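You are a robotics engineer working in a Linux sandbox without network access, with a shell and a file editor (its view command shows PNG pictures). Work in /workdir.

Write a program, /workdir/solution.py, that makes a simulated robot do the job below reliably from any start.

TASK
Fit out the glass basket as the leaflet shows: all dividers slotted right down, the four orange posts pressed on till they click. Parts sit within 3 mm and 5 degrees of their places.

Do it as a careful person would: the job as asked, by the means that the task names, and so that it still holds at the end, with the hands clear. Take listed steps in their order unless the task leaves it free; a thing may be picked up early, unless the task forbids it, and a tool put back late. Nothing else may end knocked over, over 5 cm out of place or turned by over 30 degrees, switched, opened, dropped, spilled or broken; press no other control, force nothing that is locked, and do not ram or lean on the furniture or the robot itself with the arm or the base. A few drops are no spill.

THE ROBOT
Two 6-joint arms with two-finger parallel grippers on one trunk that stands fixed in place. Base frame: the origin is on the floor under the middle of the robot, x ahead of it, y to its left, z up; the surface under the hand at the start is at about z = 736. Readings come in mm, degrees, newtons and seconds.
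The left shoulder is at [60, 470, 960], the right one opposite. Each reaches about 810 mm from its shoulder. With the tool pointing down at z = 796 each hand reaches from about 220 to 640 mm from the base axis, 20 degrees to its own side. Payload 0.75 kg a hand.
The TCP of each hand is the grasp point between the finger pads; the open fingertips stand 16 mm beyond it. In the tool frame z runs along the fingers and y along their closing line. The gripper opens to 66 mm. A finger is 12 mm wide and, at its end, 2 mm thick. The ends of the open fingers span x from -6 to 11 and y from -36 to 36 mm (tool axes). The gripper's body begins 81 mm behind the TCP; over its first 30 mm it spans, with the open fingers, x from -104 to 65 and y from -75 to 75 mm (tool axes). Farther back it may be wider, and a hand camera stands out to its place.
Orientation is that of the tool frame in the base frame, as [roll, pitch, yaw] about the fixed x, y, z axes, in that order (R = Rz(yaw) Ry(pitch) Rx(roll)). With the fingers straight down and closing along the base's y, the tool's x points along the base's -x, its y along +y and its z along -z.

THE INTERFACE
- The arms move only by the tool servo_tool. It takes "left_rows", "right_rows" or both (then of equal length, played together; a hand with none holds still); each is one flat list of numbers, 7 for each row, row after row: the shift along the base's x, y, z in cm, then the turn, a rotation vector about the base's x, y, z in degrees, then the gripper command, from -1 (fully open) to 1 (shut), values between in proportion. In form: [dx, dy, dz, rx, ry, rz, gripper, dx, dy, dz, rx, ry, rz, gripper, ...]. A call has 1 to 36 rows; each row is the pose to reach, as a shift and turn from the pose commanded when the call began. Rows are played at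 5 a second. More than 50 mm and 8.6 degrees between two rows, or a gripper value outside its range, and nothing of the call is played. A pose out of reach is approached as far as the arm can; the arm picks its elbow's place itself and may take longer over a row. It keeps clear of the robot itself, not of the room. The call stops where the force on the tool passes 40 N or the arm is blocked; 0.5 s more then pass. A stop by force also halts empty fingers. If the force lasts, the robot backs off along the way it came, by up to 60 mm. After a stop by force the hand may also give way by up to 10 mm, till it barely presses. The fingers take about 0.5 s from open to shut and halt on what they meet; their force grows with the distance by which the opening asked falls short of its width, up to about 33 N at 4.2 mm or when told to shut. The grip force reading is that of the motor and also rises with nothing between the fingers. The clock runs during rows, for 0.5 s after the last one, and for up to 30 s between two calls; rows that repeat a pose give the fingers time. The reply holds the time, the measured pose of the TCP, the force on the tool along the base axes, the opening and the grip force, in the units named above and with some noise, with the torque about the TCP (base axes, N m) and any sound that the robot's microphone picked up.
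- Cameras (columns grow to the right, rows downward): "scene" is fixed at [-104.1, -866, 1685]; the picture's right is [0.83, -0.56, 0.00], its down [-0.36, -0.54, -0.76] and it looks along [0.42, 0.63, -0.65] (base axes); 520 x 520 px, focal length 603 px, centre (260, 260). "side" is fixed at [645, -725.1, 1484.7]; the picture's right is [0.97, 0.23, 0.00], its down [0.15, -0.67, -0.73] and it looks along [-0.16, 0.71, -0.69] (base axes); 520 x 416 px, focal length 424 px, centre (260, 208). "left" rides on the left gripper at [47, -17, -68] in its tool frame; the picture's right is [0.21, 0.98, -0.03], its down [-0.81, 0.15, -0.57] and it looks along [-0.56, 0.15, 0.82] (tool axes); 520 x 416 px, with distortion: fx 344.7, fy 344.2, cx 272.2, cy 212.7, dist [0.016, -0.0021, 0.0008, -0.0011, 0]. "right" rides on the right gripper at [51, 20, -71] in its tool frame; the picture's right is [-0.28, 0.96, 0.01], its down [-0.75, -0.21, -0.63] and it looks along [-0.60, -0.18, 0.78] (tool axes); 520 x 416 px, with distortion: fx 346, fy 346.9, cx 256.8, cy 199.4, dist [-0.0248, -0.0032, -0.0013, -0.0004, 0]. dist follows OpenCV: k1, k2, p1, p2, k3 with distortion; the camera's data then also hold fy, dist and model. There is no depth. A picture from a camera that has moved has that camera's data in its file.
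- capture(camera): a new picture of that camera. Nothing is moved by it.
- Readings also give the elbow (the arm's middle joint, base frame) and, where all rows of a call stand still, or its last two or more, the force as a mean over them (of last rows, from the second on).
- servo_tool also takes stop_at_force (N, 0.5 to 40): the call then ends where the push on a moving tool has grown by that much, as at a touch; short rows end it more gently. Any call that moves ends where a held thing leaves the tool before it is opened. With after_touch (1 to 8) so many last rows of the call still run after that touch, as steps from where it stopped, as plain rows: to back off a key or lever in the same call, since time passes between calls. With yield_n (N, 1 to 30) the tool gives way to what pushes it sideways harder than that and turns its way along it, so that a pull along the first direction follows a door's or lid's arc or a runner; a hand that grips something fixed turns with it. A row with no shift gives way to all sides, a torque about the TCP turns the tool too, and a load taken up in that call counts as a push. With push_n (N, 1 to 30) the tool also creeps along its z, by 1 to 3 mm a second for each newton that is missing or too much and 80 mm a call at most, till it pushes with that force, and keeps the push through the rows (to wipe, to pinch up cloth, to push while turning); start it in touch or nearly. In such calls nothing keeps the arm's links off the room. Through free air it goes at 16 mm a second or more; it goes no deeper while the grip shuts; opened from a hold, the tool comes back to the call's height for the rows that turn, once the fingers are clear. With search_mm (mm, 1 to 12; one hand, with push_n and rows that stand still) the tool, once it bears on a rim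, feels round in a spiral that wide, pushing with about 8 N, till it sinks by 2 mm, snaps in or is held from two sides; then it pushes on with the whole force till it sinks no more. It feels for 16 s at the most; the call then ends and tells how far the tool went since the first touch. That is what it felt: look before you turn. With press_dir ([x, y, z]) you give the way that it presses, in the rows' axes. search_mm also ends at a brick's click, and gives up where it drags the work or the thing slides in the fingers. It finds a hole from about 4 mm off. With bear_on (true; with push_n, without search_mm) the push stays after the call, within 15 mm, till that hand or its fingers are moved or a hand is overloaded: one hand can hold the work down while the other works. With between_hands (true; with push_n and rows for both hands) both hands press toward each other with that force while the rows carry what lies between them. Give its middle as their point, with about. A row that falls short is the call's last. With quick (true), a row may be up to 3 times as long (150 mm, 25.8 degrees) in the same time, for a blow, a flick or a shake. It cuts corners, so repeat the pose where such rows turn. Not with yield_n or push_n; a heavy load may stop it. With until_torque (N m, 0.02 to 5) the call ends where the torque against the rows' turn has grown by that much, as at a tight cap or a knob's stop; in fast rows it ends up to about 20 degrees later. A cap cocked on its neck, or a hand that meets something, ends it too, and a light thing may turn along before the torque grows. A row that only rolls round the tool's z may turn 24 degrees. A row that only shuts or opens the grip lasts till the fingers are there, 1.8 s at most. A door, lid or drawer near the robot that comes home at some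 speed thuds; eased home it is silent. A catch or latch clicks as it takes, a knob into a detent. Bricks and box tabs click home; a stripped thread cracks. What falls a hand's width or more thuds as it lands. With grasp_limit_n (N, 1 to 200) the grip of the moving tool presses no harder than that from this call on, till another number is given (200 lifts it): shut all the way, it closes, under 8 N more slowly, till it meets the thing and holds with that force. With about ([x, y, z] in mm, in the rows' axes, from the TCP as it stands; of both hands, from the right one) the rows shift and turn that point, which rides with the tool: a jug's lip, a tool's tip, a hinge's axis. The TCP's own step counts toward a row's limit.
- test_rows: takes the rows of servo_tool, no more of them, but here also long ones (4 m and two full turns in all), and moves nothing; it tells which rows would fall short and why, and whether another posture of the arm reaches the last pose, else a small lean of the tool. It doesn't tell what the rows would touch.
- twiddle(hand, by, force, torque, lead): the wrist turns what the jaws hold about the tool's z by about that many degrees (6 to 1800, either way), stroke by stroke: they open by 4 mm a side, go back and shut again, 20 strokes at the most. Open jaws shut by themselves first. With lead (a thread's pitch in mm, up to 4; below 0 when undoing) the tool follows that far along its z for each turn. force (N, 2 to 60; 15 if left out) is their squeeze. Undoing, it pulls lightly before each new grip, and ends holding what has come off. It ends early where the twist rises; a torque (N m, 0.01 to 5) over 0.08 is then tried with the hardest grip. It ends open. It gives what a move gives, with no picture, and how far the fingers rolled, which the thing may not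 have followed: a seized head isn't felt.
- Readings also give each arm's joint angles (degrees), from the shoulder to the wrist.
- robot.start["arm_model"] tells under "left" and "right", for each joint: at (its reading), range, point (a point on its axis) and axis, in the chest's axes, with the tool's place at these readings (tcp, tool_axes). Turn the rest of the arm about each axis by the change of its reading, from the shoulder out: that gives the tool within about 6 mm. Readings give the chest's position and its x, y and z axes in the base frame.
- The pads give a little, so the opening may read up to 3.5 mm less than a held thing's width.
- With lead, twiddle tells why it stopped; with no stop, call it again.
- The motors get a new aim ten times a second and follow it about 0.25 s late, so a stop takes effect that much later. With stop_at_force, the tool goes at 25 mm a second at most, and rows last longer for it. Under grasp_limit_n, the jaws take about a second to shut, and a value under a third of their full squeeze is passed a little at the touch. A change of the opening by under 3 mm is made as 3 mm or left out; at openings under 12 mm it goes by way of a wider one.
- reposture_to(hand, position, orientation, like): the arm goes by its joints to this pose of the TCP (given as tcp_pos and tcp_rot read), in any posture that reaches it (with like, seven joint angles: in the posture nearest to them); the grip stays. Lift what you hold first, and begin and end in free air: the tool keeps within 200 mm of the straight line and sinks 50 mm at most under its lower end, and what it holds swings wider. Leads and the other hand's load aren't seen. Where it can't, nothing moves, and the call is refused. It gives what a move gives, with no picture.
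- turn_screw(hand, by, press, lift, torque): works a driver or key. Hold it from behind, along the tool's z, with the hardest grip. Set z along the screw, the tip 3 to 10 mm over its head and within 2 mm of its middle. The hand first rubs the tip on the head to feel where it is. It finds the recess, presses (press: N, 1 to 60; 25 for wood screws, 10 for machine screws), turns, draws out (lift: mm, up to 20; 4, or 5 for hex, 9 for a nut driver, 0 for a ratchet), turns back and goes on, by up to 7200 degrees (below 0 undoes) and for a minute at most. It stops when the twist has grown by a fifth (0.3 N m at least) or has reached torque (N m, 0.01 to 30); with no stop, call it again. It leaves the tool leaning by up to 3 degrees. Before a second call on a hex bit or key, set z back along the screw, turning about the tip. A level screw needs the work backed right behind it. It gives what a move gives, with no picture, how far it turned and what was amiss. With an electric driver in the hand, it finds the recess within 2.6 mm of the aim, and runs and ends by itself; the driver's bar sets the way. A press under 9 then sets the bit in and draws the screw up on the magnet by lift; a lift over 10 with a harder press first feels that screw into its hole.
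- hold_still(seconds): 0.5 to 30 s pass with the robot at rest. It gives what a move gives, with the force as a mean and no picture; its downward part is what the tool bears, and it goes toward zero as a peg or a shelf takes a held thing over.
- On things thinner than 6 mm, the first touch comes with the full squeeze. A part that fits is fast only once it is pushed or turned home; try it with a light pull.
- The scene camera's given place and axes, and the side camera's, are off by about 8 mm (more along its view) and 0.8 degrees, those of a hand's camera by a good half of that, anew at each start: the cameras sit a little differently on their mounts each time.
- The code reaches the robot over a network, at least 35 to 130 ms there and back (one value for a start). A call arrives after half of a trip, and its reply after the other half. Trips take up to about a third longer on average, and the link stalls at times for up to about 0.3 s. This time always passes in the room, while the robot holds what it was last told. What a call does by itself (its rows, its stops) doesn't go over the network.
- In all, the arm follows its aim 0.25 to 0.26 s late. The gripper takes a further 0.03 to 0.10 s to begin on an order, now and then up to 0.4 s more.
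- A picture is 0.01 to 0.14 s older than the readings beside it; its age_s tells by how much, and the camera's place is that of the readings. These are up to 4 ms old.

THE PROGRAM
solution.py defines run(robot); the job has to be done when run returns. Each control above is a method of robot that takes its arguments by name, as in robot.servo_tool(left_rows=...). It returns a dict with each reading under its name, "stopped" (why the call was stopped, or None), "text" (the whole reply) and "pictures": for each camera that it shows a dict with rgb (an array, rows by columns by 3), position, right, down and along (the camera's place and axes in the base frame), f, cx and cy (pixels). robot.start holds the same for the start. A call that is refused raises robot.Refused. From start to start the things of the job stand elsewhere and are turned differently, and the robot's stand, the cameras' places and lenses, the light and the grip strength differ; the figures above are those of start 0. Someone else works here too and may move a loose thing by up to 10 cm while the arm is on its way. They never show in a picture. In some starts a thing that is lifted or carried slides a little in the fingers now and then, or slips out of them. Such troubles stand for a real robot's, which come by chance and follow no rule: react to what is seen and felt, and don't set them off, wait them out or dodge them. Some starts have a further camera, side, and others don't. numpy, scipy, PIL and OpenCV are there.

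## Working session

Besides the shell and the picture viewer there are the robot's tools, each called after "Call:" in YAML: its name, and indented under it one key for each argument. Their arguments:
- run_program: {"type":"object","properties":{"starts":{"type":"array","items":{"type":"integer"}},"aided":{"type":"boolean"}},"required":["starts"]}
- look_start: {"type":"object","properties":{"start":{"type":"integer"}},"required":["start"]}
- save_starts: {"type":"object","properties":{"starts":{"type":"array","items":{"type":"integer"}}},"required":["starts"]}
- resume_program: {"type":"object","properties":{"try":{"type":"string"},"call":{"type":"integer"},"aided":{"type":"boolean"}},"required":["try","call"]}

Start 0 reads:
time_s: 0.0
left_tcp_pos: [344.3, 82.7, 993.9]
left_tcp_rot: [179.2, -0.5, -180.0]
left_force: [0.2, -0.9, 0.8]
left_wrist_torque: [0.0, 0.02, 0.0]
left_opening: 66.1
left_grip_force: 0.0
left_joint angles: [53.7, 25.8, 0.0, 66.3, 0.0, 88.9, 53.6]
left_elbow: [169.0, 322.1, 1204.1]
right_tcp_pos: [356.8, -218.6, 1041.8]
right_tcp_rot: [-179.5, -0.5, -179.7]
right_force: [0.2, 0.1, -0.4]
right_wrist_torque: [0.04, -0.02, 0.03]
right_opening: 66.1
right_grip_force: 0.1
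right_joint angles: [40.3, 6.1, 0.0, 85.8, 0.0, 88.7, 40.0]
right_elbow: [130.0, -411.1, 1252.0]
chest position: [0.2, 0.1, 959.9]
chest axes: [[1.0, 0.0004, 0.0], [-0.0004, 1.0, 0.0], [0.0, 0.0, 1.0]]
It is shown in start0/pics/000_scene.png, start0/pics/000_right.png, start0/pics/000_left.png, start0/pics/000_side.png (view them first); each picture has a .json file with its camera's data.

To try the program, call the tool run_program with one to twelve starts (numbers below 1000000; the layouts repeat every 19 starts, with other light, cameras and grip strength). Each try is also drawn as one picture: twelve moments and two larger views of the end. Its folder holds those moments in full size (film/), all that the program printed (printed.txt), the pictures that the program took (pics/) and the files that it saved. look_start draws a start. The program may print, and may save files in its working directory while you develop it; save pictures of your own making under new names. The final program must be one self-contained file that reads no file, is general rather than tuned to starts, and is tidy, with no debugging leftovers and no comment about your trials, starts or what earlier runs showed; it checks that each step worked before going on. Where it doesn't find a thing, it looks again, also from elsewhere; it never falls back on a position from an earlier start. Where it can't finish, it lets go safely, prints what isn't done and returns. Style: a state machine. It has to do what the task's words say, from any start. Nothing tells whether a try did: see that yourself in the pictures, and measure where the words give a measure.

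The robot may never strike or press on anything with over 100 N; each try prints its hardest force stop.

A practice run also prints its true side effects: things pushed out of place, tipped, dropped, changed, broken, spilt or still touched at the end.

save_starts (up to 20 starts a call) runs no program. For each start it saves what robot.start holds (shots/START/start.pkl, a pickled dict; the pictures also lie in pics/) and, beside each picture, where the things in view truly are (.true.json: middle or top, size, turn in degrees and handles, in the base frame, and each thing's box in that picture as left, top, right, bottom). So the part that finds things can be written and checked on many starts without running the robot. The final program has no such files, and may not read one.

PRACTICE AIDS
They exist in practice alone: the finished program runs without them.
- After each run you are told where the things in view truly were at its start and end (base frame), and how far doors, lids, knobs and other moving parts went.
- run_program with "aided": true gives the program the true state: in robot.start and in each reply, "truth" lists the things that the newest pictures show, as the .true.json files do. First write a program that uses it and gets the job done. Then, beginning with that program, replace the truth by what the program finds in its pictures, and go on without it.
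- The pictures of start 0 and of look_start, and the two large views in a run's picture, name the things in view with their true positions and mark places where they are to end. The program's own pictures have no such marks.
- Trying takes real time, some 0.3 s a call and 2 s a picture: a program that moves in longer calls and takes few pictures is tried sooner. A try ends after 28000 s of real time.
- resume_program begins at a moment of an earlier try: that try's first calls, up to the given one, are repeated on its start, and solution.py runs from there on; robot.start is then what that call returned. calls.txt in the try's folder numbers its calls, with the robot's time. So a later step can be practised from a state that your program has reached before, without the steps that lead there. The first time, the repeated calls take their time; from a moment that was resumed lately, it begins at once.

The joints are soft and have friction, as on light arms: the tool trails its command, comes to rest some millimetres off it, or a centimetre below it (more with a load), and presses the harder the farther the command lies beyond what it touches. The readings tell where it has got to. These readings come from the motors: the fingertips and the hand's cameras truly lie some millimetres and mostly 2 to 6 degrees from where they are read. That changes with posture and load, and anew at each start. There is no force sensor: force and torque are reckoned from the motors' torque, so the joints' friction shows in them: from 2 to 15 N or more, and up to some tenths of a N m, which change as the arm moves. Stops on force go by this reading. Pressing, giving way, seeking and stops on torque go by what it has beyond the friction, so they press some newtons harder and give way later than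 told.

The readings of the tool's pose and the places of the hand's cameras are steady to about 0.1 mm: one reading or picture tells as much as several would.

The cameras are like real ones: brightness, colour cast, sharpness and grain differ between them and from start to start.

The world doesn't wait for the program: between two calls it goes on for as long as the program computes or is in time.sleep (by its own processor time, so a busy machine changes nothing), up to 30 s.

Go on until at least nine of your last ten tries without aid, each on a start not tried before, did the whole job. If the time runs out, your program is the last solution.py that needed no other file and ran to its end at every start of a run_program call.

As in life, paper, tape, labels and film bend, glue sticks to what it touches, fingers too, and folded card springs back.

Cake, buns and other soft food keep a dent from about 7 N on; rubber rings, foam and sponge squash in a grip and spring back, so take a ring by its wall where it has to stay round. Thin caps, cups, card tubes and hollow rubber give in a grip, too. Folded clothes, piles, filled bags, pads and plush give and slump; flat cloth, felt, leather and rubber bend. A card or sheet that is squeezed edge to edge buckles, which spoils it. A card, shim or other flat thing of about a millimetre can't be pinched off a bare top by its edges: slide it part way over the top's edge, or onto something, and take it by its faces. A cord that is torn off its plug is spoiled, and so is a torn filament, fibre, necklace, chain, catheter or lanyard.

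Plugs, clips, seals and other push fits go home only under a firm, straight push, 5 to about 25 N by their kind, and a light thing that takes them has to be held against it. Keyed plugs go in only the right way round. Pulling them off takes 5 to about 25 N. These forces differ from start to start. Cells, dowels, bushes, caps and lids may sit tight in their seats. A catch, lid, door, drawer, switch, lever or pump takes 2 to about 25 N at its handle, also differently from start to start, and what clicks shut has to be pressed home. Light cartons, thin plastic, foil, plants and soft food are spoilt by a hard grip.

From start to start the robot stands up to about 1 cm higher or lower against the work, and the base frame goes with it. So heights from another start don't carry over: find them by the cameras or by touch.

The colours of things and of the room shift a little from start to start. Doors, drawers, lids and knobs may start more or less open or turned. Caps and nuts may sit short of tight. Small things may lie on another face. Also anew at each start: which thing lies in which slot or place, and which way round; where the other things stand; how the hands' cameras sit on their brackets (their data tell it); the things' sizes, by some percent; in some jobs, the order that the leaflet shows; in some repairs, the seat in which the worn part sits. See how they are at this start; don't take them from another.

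```bash
cd /workdir; ls -laR . | head -50; cat start0/pics/*.json; nproc; free -g; python3 -V
```

```text
.:
total 16
drwxr-xr-x  4 agent agent 4096 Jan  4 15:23 .
drwxr-xr-x 22 root  root  4096 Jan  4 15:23 ..
drwxr-xr-x  2 agent agent 4096 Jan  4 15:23 pics
drwxr-xr-x  3 agent agent 4096 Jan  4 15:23 start0

./pics:
total 8
drwxr-xr-x 2 agent agent 4096 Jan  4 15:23 .
drwxr-xr-x 4 agent agent 4096 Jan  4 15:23 ..

./start0:
total 12
drwxr-xr-x 3 agent agent 4096 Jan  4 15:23 .
drwxr-xr-x 4 agent agent 4096 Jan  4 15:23 ..
drwxr-xr-x 2 agent agent 4096 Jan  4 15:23 pics

./start0/pics:
total 1440
drwxr-xr-x 2 agent agent   4096 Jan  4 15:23 .
drwxr-xr-x 3 agent agent   4096 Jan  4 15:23 ..
-rw-r--r-- 1 agent agent    273 Jan  1  1970 000_left.json
-rw-r--r-- 1 agent agent 321669 Jan  1  1970 000_left.png
-rw-r--r-- 1 agent agent    279 Jan  1  1970 000_right.json
-rw-r--r-- 1 agent agent 332144 Jan  1  1970 000_right.png
-rw-r--r-- 1 agent agent    196 Jan  1  1970 000_scene.json
-rw-r--r-- 1 agent agent 448364 Jan  1  1970 000_scene.png
-rw-r--r-- 1 agent agent    194 Jan  1  1970 000_side.json
-rw-r--r-- 1 agent agent 339966 Jan  1  1970 000_side.png
{"position": [298.0, 63.7, 1063.2], "right": [-0.2066, 0.9773, 0.0473], "down": [0.8105, 0.1438, 0.5678], "along": [0.5481, 0.1556, -0.8218], "f": 344.7, "cx": 272.2, "cy": 212.7, "fy": 344.2, "dist": [0.016, -0.0021, 0.0008, -0.0011, 0], "model": "radial", "age_s": 0.036}{"position": [307.1, -198.5, 1111.7], "right": [0.2694, 0.9628, -0.0238], "down": [0.7574, -0.1965, 0.6228], "along": [0.5949, -0.1857, -0.782], "f": 346.0, "cx": 256.8, "cy": 199.4, "fy": 346.9, "dist": [-0.0248, -0.0032, -0.0013, -0.0004, 0], "model": "radial", "age_s": 0.031}{"position": [-104.1, -866.0, 1685.0], "right": [0.8296, -0.5583, 0.0], "down":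 [-0.3629, -0.5393, -0.7599], "along": [0.4243, 0.6305, -0.65], "f": 603.0, "cx": 260.0, "cy": 260.0, "age_s": 0.079}{"position": [645.0, -725.1, 1484.7], "right": [0.9743, 0.2252, 0.0], "down": [0.1548, -0.6694, -0.7266], "along": [-0.1637, 0.708, -0.687], "f": 424.0, "cx": 260.0, "cy": 208.0, "age_s": 0.059}2
               total        used        free      shared  buff/cache   available
Mem:               3           0           3           0           0           3
Swap:              0           0           0
Python 3.13.15
```

View /workdir/start0/pics/000_scene.png

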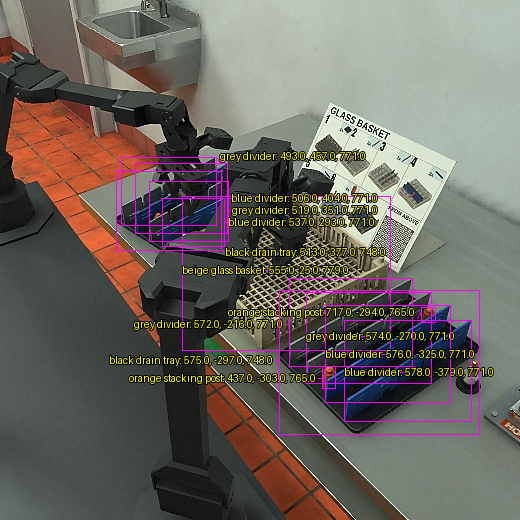

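View /workdir/start0/pics/000_right.png

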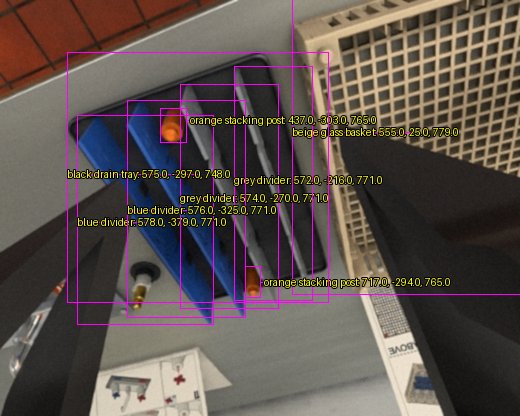

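View /workdir/start0/pics/000_left.png

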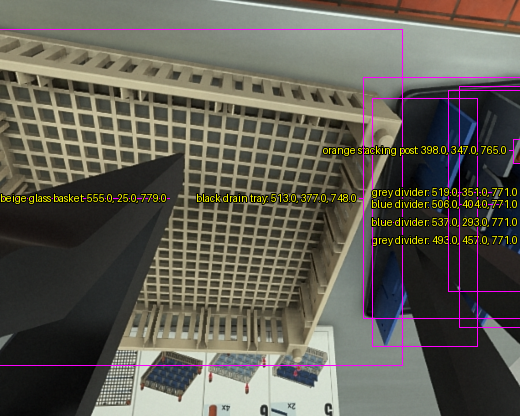

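View /workdir/start0/pics/000_side.png

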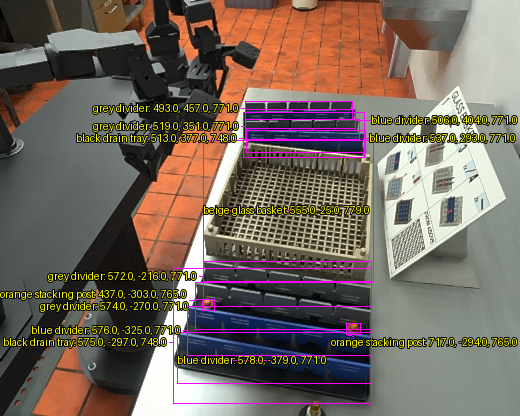

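Call:
save_starts:
  starts: [0,1,2,3,4,5,6,7,8,9,10,11,12,13,14,15,16,17,18]

```text
shots/0: start.pkl, pics/000_scene.true.json, pics/000_right.true.json, pics/000_left.true.json, pics/000_side.true.json
shots/1: start.pkl, pics/000_scene.true.json, pics/000_right.true.json, pics/000_left.true.json, pics/000_side.true.json
shots/2: start.pkl, pics/000_scene.true.json, pics/000_right.true.json, pics/000_left.true.json, pics/000_side.true.json
shots/3: start.pkl, pics/000_scene.true.json, pics/000_right.true.json, pics/000_left.true.json, pics/000_side.true.json
shots/4: start.pkl, pics/000_scene.true.json, pics/000_right.true.json, pics/000_left.true.json, pics/000_side.true.json
shots/5: start.pkl, pics/000_scene.true.json, pics/000_right.true.json, pics/000_left.true.json, pics/000_side.true.json
shots/6: start.pkl, pics/000_scene.true.json, pics/000_right.true.json, pics/000_left.true.json, pics/000_side.true.json
shots/7: start.pkl, pics/000_scene.true.json, pics/000_right.true.json, pics/000_left.true.json, pics/000_side.true.json
shots/8: start.pkl, pics/000_scene.true.json, pics/000_right.true.json, pics/000_left.true.json, pics/000_side.true.json
shots/9: start.pkl, pics/000_scene.true.json, pics/000_right.true.json, pics/000_left.true.json, pics/000_side.true.json
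shots/10: start.pkl, pics/000_scene.true.json, pics/000_right.true.json, pics/000_left.true.json, pics/000_side.true.json
shots/11: start.pkl, pics/000_scene.true.json, pics/000_right.true.json, pics/000_left.true.json, pics/000_side.true.json
shots/12: start.pkl, pics/000_scene.true.json, pics/000_right.true.json, pics/000_left.true.json, pics/000_side.true.json
shots/13: start.pkl, pics/000_scene.true.json, pics/000_right.true.json, pics/000_left.true.json, pics/000_side.true.json
shots/14: start.pkl, pics/000_scene.true.json, pics/000_right.true.json, pics/000_left.true.json, pics/000_side.true.json
shots/15: start.pkl, pics/000_scene.true.json, pics/000_right.true.json, pics/000_left.true.json, pics/000_side.true.json
shots/16: start.pkl, pics/000_scene.true.json, pics/000_right.true.json, pics/000_left.true.json, pics/000_side.true.json
shots/17: start.pkl, pics/000_scene.true.json, pics/000_right.true.json, pics/000_left.true.json, pics/000_side.true.json
shots/18: start.pkl, pics/000_scene.true.json, pics/000_right.true.json, pics/000_left.true.json, pics/000_side.true.json
```

```bash
cd /workdir; ls shots/0 shots/0/pics; for f in shots/0/pics/*.true.json; do echo $f; cat $f; echo; done; python3 -c "
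import pickle
d=pickle.load(open('shots/0/start.pkl','rb'))
for k,v in d.items():
    if k=='pictures':
        for c,p in v.items(): print(c,{a:(b.shape if hasattr(b,'shape') else b) for a,b in p.items()})
    else: print(k,repr(v))
"; pip list 2>/dev/null; which gcc g++ cc
```

```text
shots/0:
pics
start.pkl

shots/0/pics:
000_left.json
000_left.png
000_left.true.json
000_right.json
000_right.png
000_right.true.json
000_scene.json
000_scene.png
000_scene.true.json
000_side.json
000_side.png
000_side.true.json
shots/0/pics/000_left.true.json
{"time_s": 0.0, "things": [{"name": "beige glass basket", "centre": [555.0, 25.0, 779.0], "size": [354.0, 354.0, 86.0], "yaw": -89.0, "tilt": 0, "foot_top_z": [736.0, 822.0], "box": [-3, 29, 402, 365]}, {"name": "grey divider", "centre": [493.0, 457.0, 771.0], "size": [338.0, 4.0, 61.0], "yaw": -166.0, "tilt": 0, "foot_top_z": [740.0, 801.0], "box": [521, 209, 545, 267]}, {"name": "blue divider", "centre": [578.0, -379.0, 771.0], "size": [338.0, 4.0, 61.0], "yaw": 2.0, "tilt": 0, "foot_top_z": [740.0, 801.0]}, {"name": "grey divider", "centre": [574.0, -270.0, 771.0], "size": [338.0, 4.0, 61.0], "yaw": -178.0, "tilt": 0, "foot_top_z": [740.0, 801.0]}, {"name": "blue divider", "centre": [537.0, 293.0, 771.0], "size": [338.0, 4.0, 61.0], "yaw": -171.0, "tilt": 0, "foot_top_z": [740.0, 801.0], "box": [372, 98, 477, 346]}, {"name": "grey divider", "centre": [572.0, -216.0, 771.0], "size": [338.0, 4.0, 61.0], "yaw": -178.0, "tilt": 0, "foot_top_z": [740.0, 801.0]}, {"name": "blue divider", "centre": [576.0, -325.0, 771.0], "size": [338.0, 4.0, 61.0], "yaw": -178.0, "tilt": 0, "foot_top_z": [740.0, 801.0]}, {"name": "grey divider", "centre": [519.0, 351.0, 771.0], "size": [338.0, 4.0, 61.0], "yaw": -166.0, "tilt": 0, "foot_top_z": [740.0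, 801.0], "box": [448, 90, 534, 291]}, {"name": "blue divider", "centre": [506.0, 404.0, 771.0], "size": [338.0, 4.0, 61.0], "yaw": 15.0, "tilt": 0, "foot_top_z": [740.0, 801.0], "box": [459, 86, 545, 327]}, {"name": "orange stacking post", "centre": [398.0, 347.0, 765.0], "size": [22.0, 22.0, 49.0], "yaw": 58.0, "tilt": 0, "foot_top_z": [740.0, 789.0], "box": [513, 139, 534, 163]}, {"name": "orange stacking post", "centre": [437.0, -303.0, 765.0], "size": [22.0, 22.0, 49.0], "yaw": 38.0, "tilt": 0, "foot_top_z": [740.0, 789.0]}, {"name": "orange stacking post", "centre": [717.0, -294.0, 765.0], "size": [22.0, 22.0, 49.0], "yaw": -35.0, "tilt": 0, "foot_top_z": [740.0, 789.0]}, {"name": "black drain tray", "centre": [575.0, -297.0, 748.0], "size": [238.0, 354.0, 24.0], "yaw": -88.0, "tilt": 0, "foot_top_z": [736.0, 760.0]}, {"name": "black drain tray", "centre": [513.0, 377.0, 748.0], "size": [238.0, 354.0, 24.0], "yaw": -76.0, "tilt": 0, "foot_top_z": [736.0, 760.0], "box": [363, 77, 545, 318]}]}
shots/0/pics/000_right.true.json
{"time_s": 0.0, "things": [{"name": "beige glass basket", "centre": [555.0, 25.0, 779.0], "size": [354.0, 354.0, 86.0], "yaw": -89.0, "tilt": 0, "foot_top_z": [736.0, 822.0], "box": [292, -25, 533, 294]}, {"name": "grey divider", "centre": [493.0, 457.0, 771.0], "size": [338.0, 4.0, 61.0], "yaw": -166.0, "tilt": 0, "foot_top_z": [740.0, 801.0]}, {"name": "blue divider", "centre": [578.0, -379.0, 771.0], "size": [338.0, 4.0, 61.0], "yaw": 2.0, "tilt": 0, "foot_top_z": [740.0, 801.0], "box": [77, 115, 213, 324]}, {"name": "grey divider", "centre": [574.0, -270.0, 771.0], "size": [338.0, 4.0, 61.0], "yaw": -178.0, "tilt": 0, "foot_top_z": [740.0, 801.0], "box": [180, 84, 278, 308]}, {"name": "blue divider", "centre": [537.0, 293.0, 771.0], "size":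 [338.0, 4.0, 61.0], "yaw": -171.0, "tilt": 0, "foot_top_z": [740.0, 801.0]}, {"name": "grey divider", "centre": [572.0, -216.0, 771.0], "size": [338.0, 4.0, 61.0], "yaw": -178.0, "tilt": 0, "foot_top_z": [740.0, 801.0], "box": [234, 66, 312, 300]}, {"name": "blue divider", "centre": [576.0, -325.0, 771.0], "size": [338.0, 4.0, 61.0], "yaw": -178.0, "tilt": 0, "foot_top_z": [740.0, 801.0], "box": [127, 100, 245, 317]}, {"name": "grey divider", "centre": [519.0, 351.0, 771.0], "size": [338.0, 4.0, 61.0], "yaw": -166.0, "tilt": 0, "foot_top_z": [740.0, 801.0]}, {"name": "blue divider", "centre": [506.0, 404.0, 771.0], "size": [338.0, 4.0, 61.0], "yaw": 15.0, "tilt": 0, "foot_top_z": [740.0, 801.0]}, {"name": "orange stacking post", "centre": [398.0, 347.0, 765.0], "size": [22.0, 22.0, 49.0], "yaw": 58.0, "tilt": 0, "foot_top_z": [740.0, 789.0]}, {"name": "orange stacking post", "centre": [437.0, -303.0, 765.0], "size": [22.0, 22.0, 49.0], "yaw": 38.0, "tilt": 0, "foot_top_z": [740.0, 789.0], "box": [160, 108, 186, 142]}, {"name": "orange stacking post", "centre": [717.0, -294.0, 765.0], "size": [22.0, 22.0, 49.0], "yaw": -35.0, "tilt": 0, "foot_top_z": [740.0, 789.0], "box": [245, 266, 260, 297]}, {"name": "black drain tray", "centre": [575.0, -297.0, 748.0], "size": [238.0, 354.0, 24.0], "yaw": -88.0, "tilt": 0, "foot_top_z": [736.0, 760.0], "box": [67, 52, 328, 302]}, {"name": "black drain tray", "centre": [513.0, 377.0, 748.0], "size": [238.0, 354.0, 24.0], "yaw": -76.0, "tilt": 0, "foot_top_z": [736.0, 760.0]}]}
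shots/0/pics/000_scene.true.json
{"time_s": 0.0, "things": [{"name": "beige glass basket", "centre": [555.0, 25.0, 779.0], "size": [354.0, 354.0, 86.0], "yaw": -89.0, "tilt": 0, "foot_top_z": [736.0, 822.0], "box": [182, 196, 390, 350]}, {"name": "grey divider", "centre": [493.0, 457.0, 771.0], "size": [338.0, 4.0, 61.0], "yaw": -166.0, "tilt": 0, "foot_top_z": [740.0, 801.0], "box": [121, 157, 216, 225]}, {"name": "blue divider", "centre": [578.0, -379.0, 771.0], "size": [338.0, 4.0, 61.0], "yaw": 2.0, "tilt": 0, "foot_top_z": [740.0, 801.0], "box": [344, 320, 471, 421]}, {"name": "grey divider", "centre": [574.0, -270.0, 771.0], "size": [338.0, 4.0, 61.0], "yaw": -178.0, "tilt": 0, "foot_top_z": [740.0, 801.0], "box": [306, 292, 431, 383]}, {"name": "blue divider", "centre": [537.0, 293.0, 771.0], "size": [338.0, 4.0, 61.0], "yaw": -171.0, "tilt": 0, "foot_top_z": [740.0, 801.0], "box": [162, 198, 224, 246]}, {"name": "grey divider", "centre": [572.0, -216.0, 771.0], "size": [338.0, 4.0, 61.0], "yaw": -178.0, "tilt": 0, "foot_top_z": [740.0, 801.0], "box": [289, 278, 412, 366]}, {"name": "blue divider", "centre": [576.0, -325.0, 771.0], "size": [338.0, 4.0, 61.0], "yaw": -178.0, "tilt": 0, "foot_top_z": [740.0, 801.0], "box": [325, 305, 450, 402]}, {"name": "grey divider", "centre": [519.0, 351.0, 771.0], "size": [338.0, 4.0, 61.0], "yaw": -166.0, "tilt": 0, "foot_top_z": [740.0, 801.0], "box": [149, 181, 228, 241]}, {"name": "blue divider", "centre": [506.0, 404.0, 771.0], "size": [338.0, 4.0, 61.0], "yaw": 15.0, "tilt": 0, "foot_top_z": [740.0, 801.0], "box": [135, 163, 227, 233]}, {"name": "orange stacking post", "centre": [398.0, 347.0, 765.0], "size": [22.0, 22.0, 49.0], "yaw": 58.0, "tilt": 0, "foot_top_z": [740.0, 789.0]}, {"name": "orange stacking post", "centre":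 [437.0, -303.0, 765.0], "size": [22.0, 22.0, 49.0], "yaw": 38.0, "tilt": 0, "foot_top_z": [740.0, 789.0], "box": [322, 366, 335, 388]}, {"name": "orange stacking post", "centre": [717.0, -294.0, 765.0], "size": [22.0, 22.0, 49.0], "yaw": -35.0, "tilt": 0, "foot_top_z": [740.0, 789.0], "box": [421, 307, 435, 322]}, {"name": "black drain tray", "centre": [575.0, -297.0, 748.0], "size": [238.0, 354.0, 24.0], "yaw": -88.0, "tilt": 0, "foot_top_z": [736.0, 760.0], "box": [279, 290, 479, 434]}, {"name": "black drain tray", "centre": [513.0, 377.0, 748.0], "size": [238.0, 354.0, 24.0], "yaw": -76.0, "tilt": 0, "foot_top_z": [736.0, 760.0], "box": [116, 171, 221, 250]}]}
shots/0/pics/000_side.true.json
{"time_s": 0.0, "things": [{"name": "beige glass basket", "centre": [555.0, 25.0, 779.0], "size": [354.0, 354.0, 86.0], "yaw": -89.0, "tilt": 0, "foot_top_z": [736.0, 822.0], "box": [203, 140, 373, 281]}, {"name": "grey divider", "centre": [493.0, 457.0, 771.0], "size": [338.0, 4.0, 61.0], "yaw": -166.0, "tilt": 0, "foot_top_z": [740.0, 801.0], "box": [245, 101, 352, 119]}, {"name": "blue divider", "centre": [578.0, -379.0, 771.0], "size": [338.0, 4.0, 61.0], "yaw": 2.0, "tilt": 0, "foot_top_z": [740.0, 801.0], "box": [177, 332, 371, 383]}, {"name": "grey divider", "centre": [574.0, -270.0, 771.0], "size": [338.0, 4.0, 61.0], "yaw": -178.0, "tilt": 0, "foot_top_z": [740.0, 801.0], "box": [195, 282, 371, 329]}, {"name": "blue divider", "centre": [537.0, 293.0, 771.0], "size": [338.0, 4.0, 61.0], "yaw": -171.0, "tilt": 0, "foot_top_z": [740.0, 801.0], "box": [246, 130, 365, 152]}, {"name": "grey divider", "centre": [572.0, -216.0, 771.0], "size": [338.0, 4.0, 61.0], "yaw": -178.0, "tilt": 0, "foot_top_z": [740.0, 801.0], "box": [203, 261, 371, 306]}, {"name": "blue divider", "centre":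 [576.0, -325.0, 771.0], "size": [338.0, 4.0, 61.0], "yaw": -178.0, "tilt": 0, "foot_top_z": [740.0, 801.0], "box": [187, 306, 371, 355]}, {"name": "grey divider", "centre": [519.0, 351.0, 771.0], "size": [338.0, 4.0, 61.0], "yaw": -166.0, "tilt": 0, "foot_top_z": [740.0, 801.0], "box": [245, 119, 359, 139]}, {"name": "blue divider", "centre": [506.0, 404.0, 771.0], "size": [338.0, 4.0, 61.0], "yaw": 15.0, "tilt": 0, "foot_top_z": [740.0, 801.0], "box": [245, 109, 355, 128]}, {"name": "orange stacking post", "centre": [398.0, 347.0, 765.0], "size": [22.0, 22.0, 49.0], "yaw": 58.0, "tilt": 0, "foot_top_z": [740.0, 789.0]}, {"name": "orange stacking post", "centre": [437.0, -303.0, 765.0], "size": [22.0, 22.0, 49.0], "yaw": 38.0, "tilt": 0, "foot_top_z": [740.0, 789.0], "box": [202, 299, 214, 310]}, {"name": "orange stacking post", "centre": [717.0, -294.0, 765.0], "size": [22.0, 22.0, 49.0], "yaw": -35.0, "tilt": 0, "foot_top_z": [740.0, 789.0], "box": [346, 323, 360, 334]}, {"name": "black drain tray", "centre": [575.0, -297.0, 748.0], "size": [238.0, 354.0, 24.0], "yaw": -88.0, "tilt": 0, "foot_top_z": [736.0, 760.0], "box": [173, 268, 371, 403]}, {"name": "black drain tray", "centre": [513.0, 377.0, 748.0], "size": [238.0, 354.0, 24.0], "yaw": -76.0, "tilt": 0, "foot_top_z": [736.0, 760.0], "box": [243, 112, 364, 157]}]}
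stopped None
text 'time_s: 0.0\nleft_tcp_pos: [344.3, 82.7, 993.9]\nleft_tcp_rot: [179.2, -0.5, -180.0]\nleft_force: [0.2, -0.9, 0.8]\nleft_wrist_torque: [0.0, 0.02, 0.0]\nleft_opening: 66.1\nleft_grip_force: 0.0\nleft_joint angles: [53.7, 25.8, 0.0, 66.3, 0.0, 88.9, 53.6]\nleft_elbow: [169.0, 322.1, 1204.1]\nright_tcp_pos: [356.8, -218.6, 1041.8]\nright_tcp_rot: [-179.5, -0.5, -179.7]\nright_force: [0.2, 0.1, -0.4]\nright_wrist_torque: [0.04, -0.02, 0.03]\nright_opening: 66.1\nright_grip_force: 0.1\nright_joint angles: [40.3, 6.1, 0.0, 85.8, 0.0, 88.7, 40.0]\nright_elbow: [130.0, -411.1, 1252.0]\nchest position: [0.2, 0.1, 959.9]\nchest axes: [[1.0, 0.0004, 0.0], [-0.0004, 1.0, 0.0], [0.0, 0.0, 1.0]]'
time_s 0.0
left_tcp_pos [344.3, 82.7, 993.9]
left_tcp_rot [179.2, -0.5, -180.0]
left_force [0.2, -0.9, 0.8]
left_wrist_torque [0.0, 0.02, 0.0]
left_opening 66.1
left_grip_force 0.0
left_joint angles [53.7, 25.8, 0.0, 66.3, 0.0, 88.9, 53.6]
left_elbow [169.0, 322.1, 1204.1]
right_tcp_pos [356.8, -218.6, 1041.8]
right_tcp_rot [-179.5, -0.5, -179.7]
right_force [0.2, 0.1, -0.4]
right_wrist_torque [0.04, -0.02, 0.03]
right_opening 66.1
right_grip_force 0.1
right_joint angles [40.3, 6.1, 0.0, 85.8, 0.0, 88.7, 40.0]
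right_elbow [130.0, -411.1, 1252.0]
chest position [0.2, 0.1, 959.9]
chest axes [[1.0, 0.0004, 0.0], [-0.0004, 1.0, 0.0], [0.0, 0.0, 1.0]]
scene {'position': (3,), 'right': (3,), 'down': (3,), 'along': (3,), 'f': 603.0, 'cx': 260.0, 'cy': 260.0, 'age_s': 0.079, 'rgb': (520, 520, 3)}
right {'position': (3,), 'right': (3,), 'down': (3,), 'along': (3,), 'f': 346.0, 'cx': 256.8, 'cy': 199.4, 'fy': 346.9, 'dist': (5,), 'model': 'radial', 'age_s': 0.031, 'rgb': (416, 520, 3)}
left {'position': (3,), 'right': (3,), 'down': (3,), 'along': (3,), 'f': 344.7, 'cx': 272.2, 'cy': 212.7, 'fy': 344.2, 'dist': (5,), 'model': 'radial', 'age_s': 0.036, 'rgb': (416, 520, 3)}
side {'position': (3,), 'right': (3,), 'down': (3,), 'along': (3,), 'f': 424.0, 'cx': 260.0, 'cy': 208.0, 'age_s': 0.059, 'rgb': (416, 520, 3)}
arm_model {'left': {'at': [53.72, 25.76, 0.0, 66.29, -0.01, 88.91, 53.64], 'range': [[-175.0, 175.0], [-104.0, 70.0], [0.0, 0.0], [2.0, 178.0], [-175.0, 175.0], [-105.0, 126.0], [-175.0, 175.0]], 'point': [[60.0, 470.0, -48.1], [60.0, 470.0, 0.0], [60.0, 470.0, 0.0], [168.9, 321.7, 244.3], [287.1, 160.5, 237.2], [346.3, 80.0, 233.6], [345.3, 81.4, 128.9]], 'axis': [[0.0, 0.0, -1.0], [0.8062, 0.5917, 0.0], [0.0, 0.0, 0.0], [0.8062, 0.5917, 0.0], [-0.5913, 0.8056, 0.0357], [0.8062, 0.5917, 0.0002], [0.0097, -0.0135, 0.9999]], 'slides': [False, False, False, False, False, False, False], 'tcp': [344.4, 82.7, 33.9], 'tool_axes': [[-1.0, 0.0006, 0.0089], [0.0007, 0.9999, 0.0135], [-0.0089, 0.0135, -0.9999]]}, 'right': {'at': [40.26, 6.14, 0.0, 85.84, -0.03, 88.74, 39.98], 'range': [[-175.0, 175.0], [-104.0, 70.0], [0.0, 0.0], [2.0, 178.0], [-175.0, 175.0], [-105.0, 126.0], [-175.0, 175.0]], 'point': [[60.0, -470.0, -48.0], [60.0, -470.0, 0.0], [60.0, -470.0, 0.0], [129.7, -411.0, 291.9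], [282.2, -281.9, 285.0], [358.5, -217.3, 281.6], [357.5, -218.2, 176.8]], 'axis': [[0.0, 0.0, 1.0], [-0.6462, 0.7632, 0.0], [0.0, 0.0, 0.0], [-0.6462, 0.7632, 0.0], [0.7627, 0.6458, -0.0345], [-0.6462, 0.7632, -0.0006], [-0.0091, -0.0085, -0.9999]], 'slides': [False, False, False, False, False, False, False], 'tcp': [356.7, -219.0, 81.8], 'tool_axes': [[-1.0, -0.004, 0.0084], [-0.004, 1.0, -0.0084], [-0.0084, -0.0085, -0.9999]]}}which: no gcc in (/usr/local/sbin:/usr/local/bin:/usr/sbin:/usr/bin:/sbin:/bin)
which: no g++ in (/usr/local/sbin:/usr/local/bin:/usr/sbin:/usr/bin:/sbin:/bin)
which: no cc in (/usr/local/sbin:/usr/local/bin:/usr/sbin:/usr/bin:/sbin:/bin)
```

```bash
cd /workdir; python3 -c "
import cv2,scipy,numpy,PIL; print(cv2.__version__,scipy.__version__,numpy.__version__,PIL.__version__)
try:
    import matplotlib; print(matplotlib.__version__)
except Exception as e: print(e)
"
cat > sum.py <<'E'
import json,pickle,numpy as np
for s in range(19):
    T={}
    t=json.load(open(f'shots/{s}/pics/000_scene.true.json'))['things']
    d=pickle.load(open(f'shots/{s}/start.pkl','rb'))
    print('==',s,d['left_tcp_pos'],d['right_tcp_pos'],d['chest position'],list(d['pictures']),d['pictures']['scene']['position'],d['pictures'].get('side',{}).get('position'))
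    for x in sorted(t,key=lambda x:x['centre'][1]):
        print('  ',x['name'],x['centre'],x['size'],x['yaw'],x['tilt'],x['foot_top_z'],{k:v for k,v in x.items() if k not in('name','centre','size','yaw','tilt','foot_top_z','box')} or '')
E
python3 sum.py | head -120
```

```text
4.12.0 1.16.1 2.3.5 12.3.0
No module named 'matplotlib'
== 0 [344.3, 82.7, 993.9] [356.8, -218.6, 1041.8] [0.2, 0.1, 959.9] ['scene', 'right', 'left', 'side'] [-104.1 -866.  1685. ] [ 645.  -725.1 1484.7]
   blue divider [578.0, -379.0, 771.0] [338.0, 4.0, 61.0] 2.0 0 [740.0, 801.0] 
   blue divider [576.0, -325.0, 771.0] [338.0, 4.0, 61.0] -178.0 0 [740.0, 801.0] 
   orange stacking post [437.0, -303.0, 765.0] [22.0, 22.0, 49.0] 38.0 0 [740.0, 789.0] 
   black drain tray [575.0, -297.0, 748.0] [238.0, 354.0, 24.0] -88.0 0 [736.0, 760.0] 
   orange stacking post [717.0, -294.0, 765.0] [22.0, 22.0, 49.0] -35.0 0 [740.0, 789.0] 
   grey divider [574.0, -270.0, 771.0] [338.0, 4.0, 61.0] -178.0 0 [740.0, 801.0] 
   grey divider [572.0, -216.0, 771.0] [338.0, 4.0, 61.0] -178.0 0 [740.0, 801.0] 
   beige glass basket [555.0, 25.0, 779.0] [354.0, 354.0, 86.0] -89.0 0 [736.0, 822.0] 
   blue divider [537.0, 293.0, 771.0] [338.0, 4.0, 61.0] -171.0 0 [740.0, 801.0] 
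   orange stacking post [398.0, 347.0, 765.0] [22.0, 22.0, 49.0] 58.0 0 [740.0, 789.0] 
   grey divider [519.0, 351.0, 771.0] [338.0, 4.0, 61.0] -166.0 0 [740.0, 801.0] 
   black drain tray [513.0, 377.0, 748.0] [238.0, 354.0, 24.0] -76.0 0 [736.0, 760.0] 
   blue divider [506.0, 404.0, 771.0] [338.0, 4.0, 61.0] 15.0 0 [740.0, 801.0] 
   grey divider [493.0, 457.0, 771.0] [338.0, 4.0, 61.0] -166.0 0 [740.0, 801.0] 
== 1 [270.7, 105.2, 1082.7] [262.7, -123.7, 1091.3] [-0.1, 0.0, 960.0] ['scene', 'right', 'left', 'side'] [-417.9 -729.1 2189.5] [ 900.4  378.4 1629.7]
   blue divider [406.0, -403.0, 781.0] [310.0, 4.0, 56.0] 175.0 0 [753.0, 809.0] 
   blue divider [410.0, -353.0, 781.0] [310.0, 4.0, 56.0] 175.0 0 [753.0, 809.0] 
   orange stacking post [542.0, -339.0, 775.0] [20.0, 20.0, 45.0] -31.0 0 [753.0, 798.0] 
   black drain tray [412.0, -328.0, 760.0] [218.0, 325.0, 22.0] -95.0 0 [749.0, 772.0] 
   orange stacking post [313.0, -318.0, 775.0] [20.0, 20.0, 45.0] 29.0 0 [753.0, 798.0] 
   blue divider [414.0, -303.0, 781.0] [310.0, 4.0, 56.0] 175.0 0 [753.0, 809.0] 
   grey divider [416.0, -267.0, 781.0] [310.0, 4.0, 56.0] -4.0 0 [753.0, 809.0] 
   beige glass basket [532.0, -30.0, 789.0] [325.0, 325.0, 79.0] -105.0 0 [749.0, 828.0] 
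   grey divider [529.0, 213.0, 781.0] [310.0, 4.0, 56.0] 164.0 0 [753.0, 809.0] 
   orange stacking post [661.0, 254.0, 775.0] [20.0, 20.0, 45.0] 21.0 0 [753.0, 798.0] 
   blue divider [542.0, 261.0, 781.0] [310.0, 4.0, 56.0] 165.0 0 [753.0, 809.0] 
   grey divider [556.0, 310.0, 781.0] [310.0, 4.0, 56.0] 164.0 0 [753.0, 809.0] 
   orange stacking post [438.0, 317.0, 775.0] [20.0, 20.0, 45.0] 41.0 0 [753.0, 798.0] 
   grey divider [570.0, 358.0, 781.0] [310.0, 4.0, 56.0] 164.0 0 [753.0, 809.0] 
== 2 [268.0, 112.5, 1083.5] [313.9, -165.1, 1040.9] [-0.0, -0.1, 960.0] ['scene', 'right', 'left', 'side'] [-309.8  956.6 2176. ] [ 793.   652.4 1548.8]
   blue divider [603.0, -394.0, 766.0] [344.0, 4.0, 62.0] -164.0 0 [736.0, 797.0] 
   blue divider [590.0, -362.0, 766.0] [344.0, 4.0, 62.0] -163.0 0 [736.0, 797.0] 
   orange stacking post [468.0, -348.0, 760.0] [23.0, 23.0, 49.0] -14.0 0 [736.0, 785.0] 
   black drain tray [580.0, -313.0, 744.0] [242.0, 360.0, 25.0] -74.0 0 [731.0, 756.0] 
   orange stacking post [703.0, -299.0, 760.0] [23.0, 23.0, 49.0] -149.0 0 [736.0, 785.0] 
   blue divider [575.0, -275.0, 766.0] [344.0, 4.0, 62.0] -164.0 0 [736.0, 797.0] 
   blue divider [559.0, -220.0, 766.0] [344.0, 4.0, 62.0] -166.0 0 [736.0, 797.0] 
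   beige glass basket [469.0, -5.0, 775.0] [360.0, 360.0, 87.0] -78.0 0 [731.0, 819.0] 
   grey divider [422.0, 258.0, 766.0] [344.0, 4.0, 62.0] -176.0 0 [736.0, 797.0] 
   grey divider [419.0, 313.0, 766.0] [344.0, 4.0, 62.0] -176.0 0 [736.0, 797.0] 
   orange stacking post [288.0, 332.0, 760.0] [23.0, 23.0, 49.0] -158.0 0 [736.0, 785.0] 
   black drain tray [417.0, 341.0, 744.0] [242.0, 360.0, 25.0] -86.0 0 [731.0, 756.0] 
   orange stacking post [545.0, 350.0, 760.0] [23.0, 23.0, 49.0] -116.0 0 [736.0, 785.0] 
   grey divider [415.0, 368.0, 766.0] [344.0, 4.0, 62.0] -176.0 0 [736.0, 797.0] 
   grey divider [411.0, 424.0, 766.0] [344.0, 4.0, 62.0] -176.0 0 [736.0, 797.0] 
== 3 [322.8, 146.2, 1018.1] [376.9, -181.3, 1005.2] [0.1, 0.0, 960.2] ['scene', 'right', 'left', 'side'] [ -10.8 1105.2 2215.3] [ 236.3  564.7 1735.4]
   blue divider [522.0, -431.0, 782.0] [345.0, 4.0, 62.0] 177.0 0 [751.0, 813.0] 
   blue divider [527.0, -364.0, 782.0] [345.0, 4.0, 62.0] 176.0 0 [751.0, 813.0] 
   orange stacking post [658.0, -345.0, 776.0] [23.0, 23.0, 50.0] 58.0 0 [751.0, 801.0] 
   black drain tray [529.0, -336.0, 759.0] [243.0, 362.0, 25.0] -94.0 0 [747.0, 772.0] 
   orange stacking post [413.0, -330.0, 776.0] [23.0, 23.0, 50.0] 114.0 0 [751.0, 801.0] 
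   blue divider [531.0, -308.0, 782.0] [345.0, 4.0, 62.0] 176.0 0 [751.0, 813.0] 
   blue divider [534.0, -253.0, 782.0] [345.0, 4.0, 62.0] 176.0 0 [751.0, 813.0] 
   beige glass basket [548.0, 9.0, 791.0] [362.0, 362.0, 88.0] -95.0 0 [747.0, 835.0] 
   grey divider [559.0, 294.0, 782.0] [345.0, 4.0, 62.0] -179.0 0 [751.0, 813.0] 
   grey divider [558.0, 350.0, 782.0] [345.0, 4.0, 62.0] -179.0 0 [751.0, 813.0] 
   orange stacking post [428.0, 375.0, 776.0] [23.0, 23.0, 50.0] 138.0 0 [751.0, 801.0] 
   black drain tray [558.0, 378.0, 759.0] [243.0, 362.0, 25.0] -89.0 0 [747.0, 772.0] 
   orange stacking post [687.0, 380.0, 776.0] [23.0, 23.0, 50.0] -92.0 0 [751.0, 801.0] 
   grey divider [557.0, 406.0, 782.0] [345.0, 4.0, 62.0] -179.0 0 [751.0, 813.0] 
   grey divider [556.0, 462.0, 782.0] [345.0, 4.0, 62.0] -169.0 0 [751.0, 813.0] 
== 4 [277.9, 83.6, 1060.1] [381.7, -311.7, 1069.2] [-0.0, 0.1, 960.1] ['scene', 'right', 'left', 'side'] [ 898.7 -677.6 1909.1] [ 259.4 -825.5 1908.9]
   red cross handle [622.0, -595.0, 842.0] [58.0, 58.0, 22.0] -85.0 0 [831.0, 853.0] 
   new white cartridge [590.0, -474.0, 784.0] [30.0, 22.0, 65.0] -85.0 0 [751.0, 816.0] 
   blue divider [488.0, -379.0, 781.0] [334.0, 4.0, 60.0] 5.0 0 [751.0, 811.0] 
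   grey divider [484.0, -325.0, 781.0] [334.0, 4.0, 60.0] 4.0 0 [751.0, 811.0] 
   orange stacking post [344.0, -309.0, 775.0] [22.0, 22.0, 48.0] -87.0 0 [751.0, 799.0] 
   black drain tray [482.0, -298.0, 759.0] [235.0, 350.0, 24.0] -85.0 0 [747.0, 771.0] 
   orange stacking post [602.0, -282.0, 775.0] [22.0, 22.0, 48.0] 1.0 0 [751.0, 799.0] 
   blue divider [479.0, -251.0, 781.0] [334.0, 4.0, 60.0] 7.0 0 [751.0, 811.0] 
   grey divider [475.0, -218.0, 781.0] [334.0, 4.0, 60.0] -176.0 0 [751.0, 811.0] 
   beige glass basket [437.0, 17.0, 790.0] [350.0, 350.0, 85.0] -84.0 0 [747.0, 832.0] 
   grey divider [410.0, 276.0, 781.0] [334.0, 4.0, 60.0] 174.0 0 [751.0, 811.0] 
   blue divider [415.0, 330.0, 781.0] [334.0, 4.0, 60.0] -5.0 0 [751.0, 811.0] 
   orange stacking post [542.0, 344.0, 775.0] [22.0, 22.0, 48.0] 167.0 0 [751.0, 799.0] 
   orange stacking post [305.0, 367.0, 775.0] [22.0, 22.0, 48.0] -11.0 0 [751.0, 799.0] 
   blue divider [420.0, 384.0, 781.0] [334.0, 4.0, 60.0] -5.0 0 [751.0, 811.0] 
   grey divider [424.0, 451.0, 781.0] [334.0, 4.0, 60.0] -4.0 0 [751.0, 811.0] 
== 5 [303.3, 183.7, 1081.3] [343.3, -83.6, 967.6] [-0.2, 0.1, 960.1] ['scene', 'right', 'left', 'side'] [ -688.3 -1223.1  2281.8] [  46.7  794.7 1411.7]
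   new white cartridge [628.0, -374.0, 780.0] [30.0, 22.0, 65.0] -77.0 0 [747.0, 812.0] 
   blue divider [528.0, -300.0, 775.0] [311.0, 4.0, 56.0] -172.0 0 [747.0, 803.0] 
   blue divider [522.0, -264.0, 775.0] [311.0, 4.0, 56.0] -168.0 0 [747.0, 803.0] 
   orange stacking post [395.0, -260.0, 769.0] [20.0, 20.0, 45.0] 32.0 0 [747.0, 792.0] 
   black drain tray [507.0, -228.0, 755.0] [219.0, 326.0, 22.0] -74.0 0 [743.0, 766.0] 
   blue divider [500.0, -204.0, 775.0] [311.0, 4.0, 56.0] -164.0 0 [747.0, 803.0] 
   orange stacking post [590.0, -204.0, 769.0] [20.0, 20.0, 45.0] 41.0 0 [747.0, 792.0] 
   blue divider [486.0, -156.0, 775.0] [311.0, 4.0, 56.0] -164.0 0 [747.0, 803.0] 
   beige glass basket [432.0, 110.0, 783.0] [326.0, 326.0, 79.0] -163.0 0 [743.0, 823.0] 
   grey divider [403.0, 357.0, 775.0] [311.0, 4.0, 56.0] -161.0 0 [747.0, 803.0] 
   orange stacking post [268.0, 389.0, 769.0] [20.0, 20.0, 45.0] 39.0 0 [747.0, 792.0] 
   grey divider [387.0, 404.0, 775.0] [311.0, 4.0, 56.0] -161.0 0 [747.0, 803.0] 
   black drain tray [378.0, 428.0, 755.0] [219.0, 326.0, 22.0] -71.0 0 [743.0, 766.0] 
   grey divider [370.0, 452.0, 775.0] [311.0, 4.0, 56.0] -161.0 0 [747.0, 803.0] 
   orange stacking post [488.0, 466.0, 769.0] [20.0, 20.0, 45.0] -69.0 0 [747.0, 792.0] 
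   grey divider [361.0, 484.0, 775.0] [311.0, 4.0, 56.0] -159.0 0 [747.0, 803.0] 
== 6 [444.9, 247.5, 980.8] [351.1, -44.0, 1016.3] [-0.0, -0.1, 959.9] ['scene', 'right', 'left', 'side'] [ 284.8 -755.8 1400.3] [ 148.7  909.7 1400.5]
   blue divider [489.0, -356.0, 766.0] [345.0, 4.0, 62.0] -172.0 0 [735.0, 797.0] 
   blue divider [481.0, -300.0, 766.0] [345.0, 4.0, 62.0] -172.0 0 [735.0, 797.0] 
   orange stacking post [349.0, -292.0, 759.0] [23.0, 23.0, 50.0] -76.0 0 [735.0, 784.0] 
   black drain tray [477.0, -273.0, 743.0] [243.0, 362.0, 25.0] -82.0 0 [730.0, 755.0] 
   orange stacking post [605.0, -254.0, 759.0] [23.0, 23.0, 50.0] 156.0 0 [735.0, 784.0] 
   blue divider [473.0, -245.0, 766.0] [345.0, 4.0, 62.0] -172.0 0 [735.0, 797.0] 
   blue divider [465.0, -190.0, 766.0] [345.0, 4.0, 62.0] -172.0 0 [735.0, 797.0] 
   beige glass basket [461.0, 61.0, 774.0] [362.0, 362.0, 88.0] 7.0 0 [730.0, 818.0] 
   leaflet [793.0, 101.0, 859.0] [407.0, 187.0, 257.0] -84.0 0 [731.0, 988.0] 
   grey divider [409.0, 372.0, 766.0] [345.0, 4.0, 62.0] -177.0 0 [735.0, 797.0] 
   grey divider [406.0, 428.0, 766.0] [345.0, 4.0, 62.0] -177.0 0 [735.0, 797.0] 
   orange stacking post [275.0, 448.0, 759.0] [23.0, 23.0, 50.0] 147.0 0 [735.0, 784.0] 
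   black drain tray [404.0, 456.0, 743.0] [243.0, 362.0, 25.0] -87.0 0 [730.0, 755.0] 
   orange stacking post [542.0, 470.0, 759.0] [23.0, 23.0, 50.0] -63.0 0 [735.0, 784.0] 
   grey divider [400.0, 489.0, 766.0] [345.0, 4.0, 62.0] -172.0 0 [735.0, 797.0] 
   grey divider [399.0, 539.0, 766.0] [345.0, 4.0, 62.0] 12.0 0 [735.0, 797.0] 
== 7 [377.0, 180.7, 1013.5] [386.7, -157.2, 968.7] [-0.1, -0.0, 960.4] ['scene', 'right', 'left', 'side'] [-449.3 -878.4 2075.4] [-468.5  873.3 2075.3]
   new white cartridge [577.0, -495.0, 780.0] [30.0, 22.0, 65.0] -86.0 0 [748.0, 813.0] 
   blue divider [483.0, -391.0, 778.0] [334.0, 4.0, 60.0] -171.0 0 [748.0, 808.0] 
   blue divider [475.0, -337.0, 778.0] [334.0, 4.0, 60.0] -171.0 0 [748.0, 808.0] 
   orange stacking post [348.0, -329.0, 772.0] [22.0, 22.0, 48.0] 23.0 0 [748.0, 796.0] 
   black drain tray [471.0, -311.0, 756.0] [235.0, 350.0, 24.0] -81.0 0 [744.0, 768.0] 
   orange stacking post [589.0, -292.0, 772.0] [22.0, 22.0, 48.0] -98.0 0 [748.0, 796.0] Traceback (most recent call last):
  File "/workdir/sum.py", line 6, in <module>
    print('==',s,d['left_tcp_pos'],d['right_tcp_pos'],d['chest position'],list(d['pictures']),d['pictures']['scene']['position'],d['pictures'].get('side',{}).get('position'))
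    ~~~~~^^^^^^^^^^^^^^^^^^^^^^^^^^^^^^^^^^^^^^^^^^^^^^^^^^^^^^^^^^^^^^^^^^^^^^^^^^^^^^^^^^^^^^^^^^^^^^^^^^^^^^^^^^^^^^^^^^^^^^^^^^^^^^^^^^^^^^^^^^^^^^^^^^^^^^^^^^^^^^^^^^^^^
BrokenPipeError: [Errno 32] Broken pipe
```

```bash
cd /workdir; mkdir -p v; python3 -c "
import cv2,numpy as np
for c in ['scene','side']:
    im=cv2.imread(f'shots/0/pics/000_{c}.png'); cv2.imwrite(f'v/{c}.png',cv2.resize(im,None,fx=2.5,fy=2.5,interpolation=cv2.INTER_CUBIC))
"
```

```text
(no output)
```

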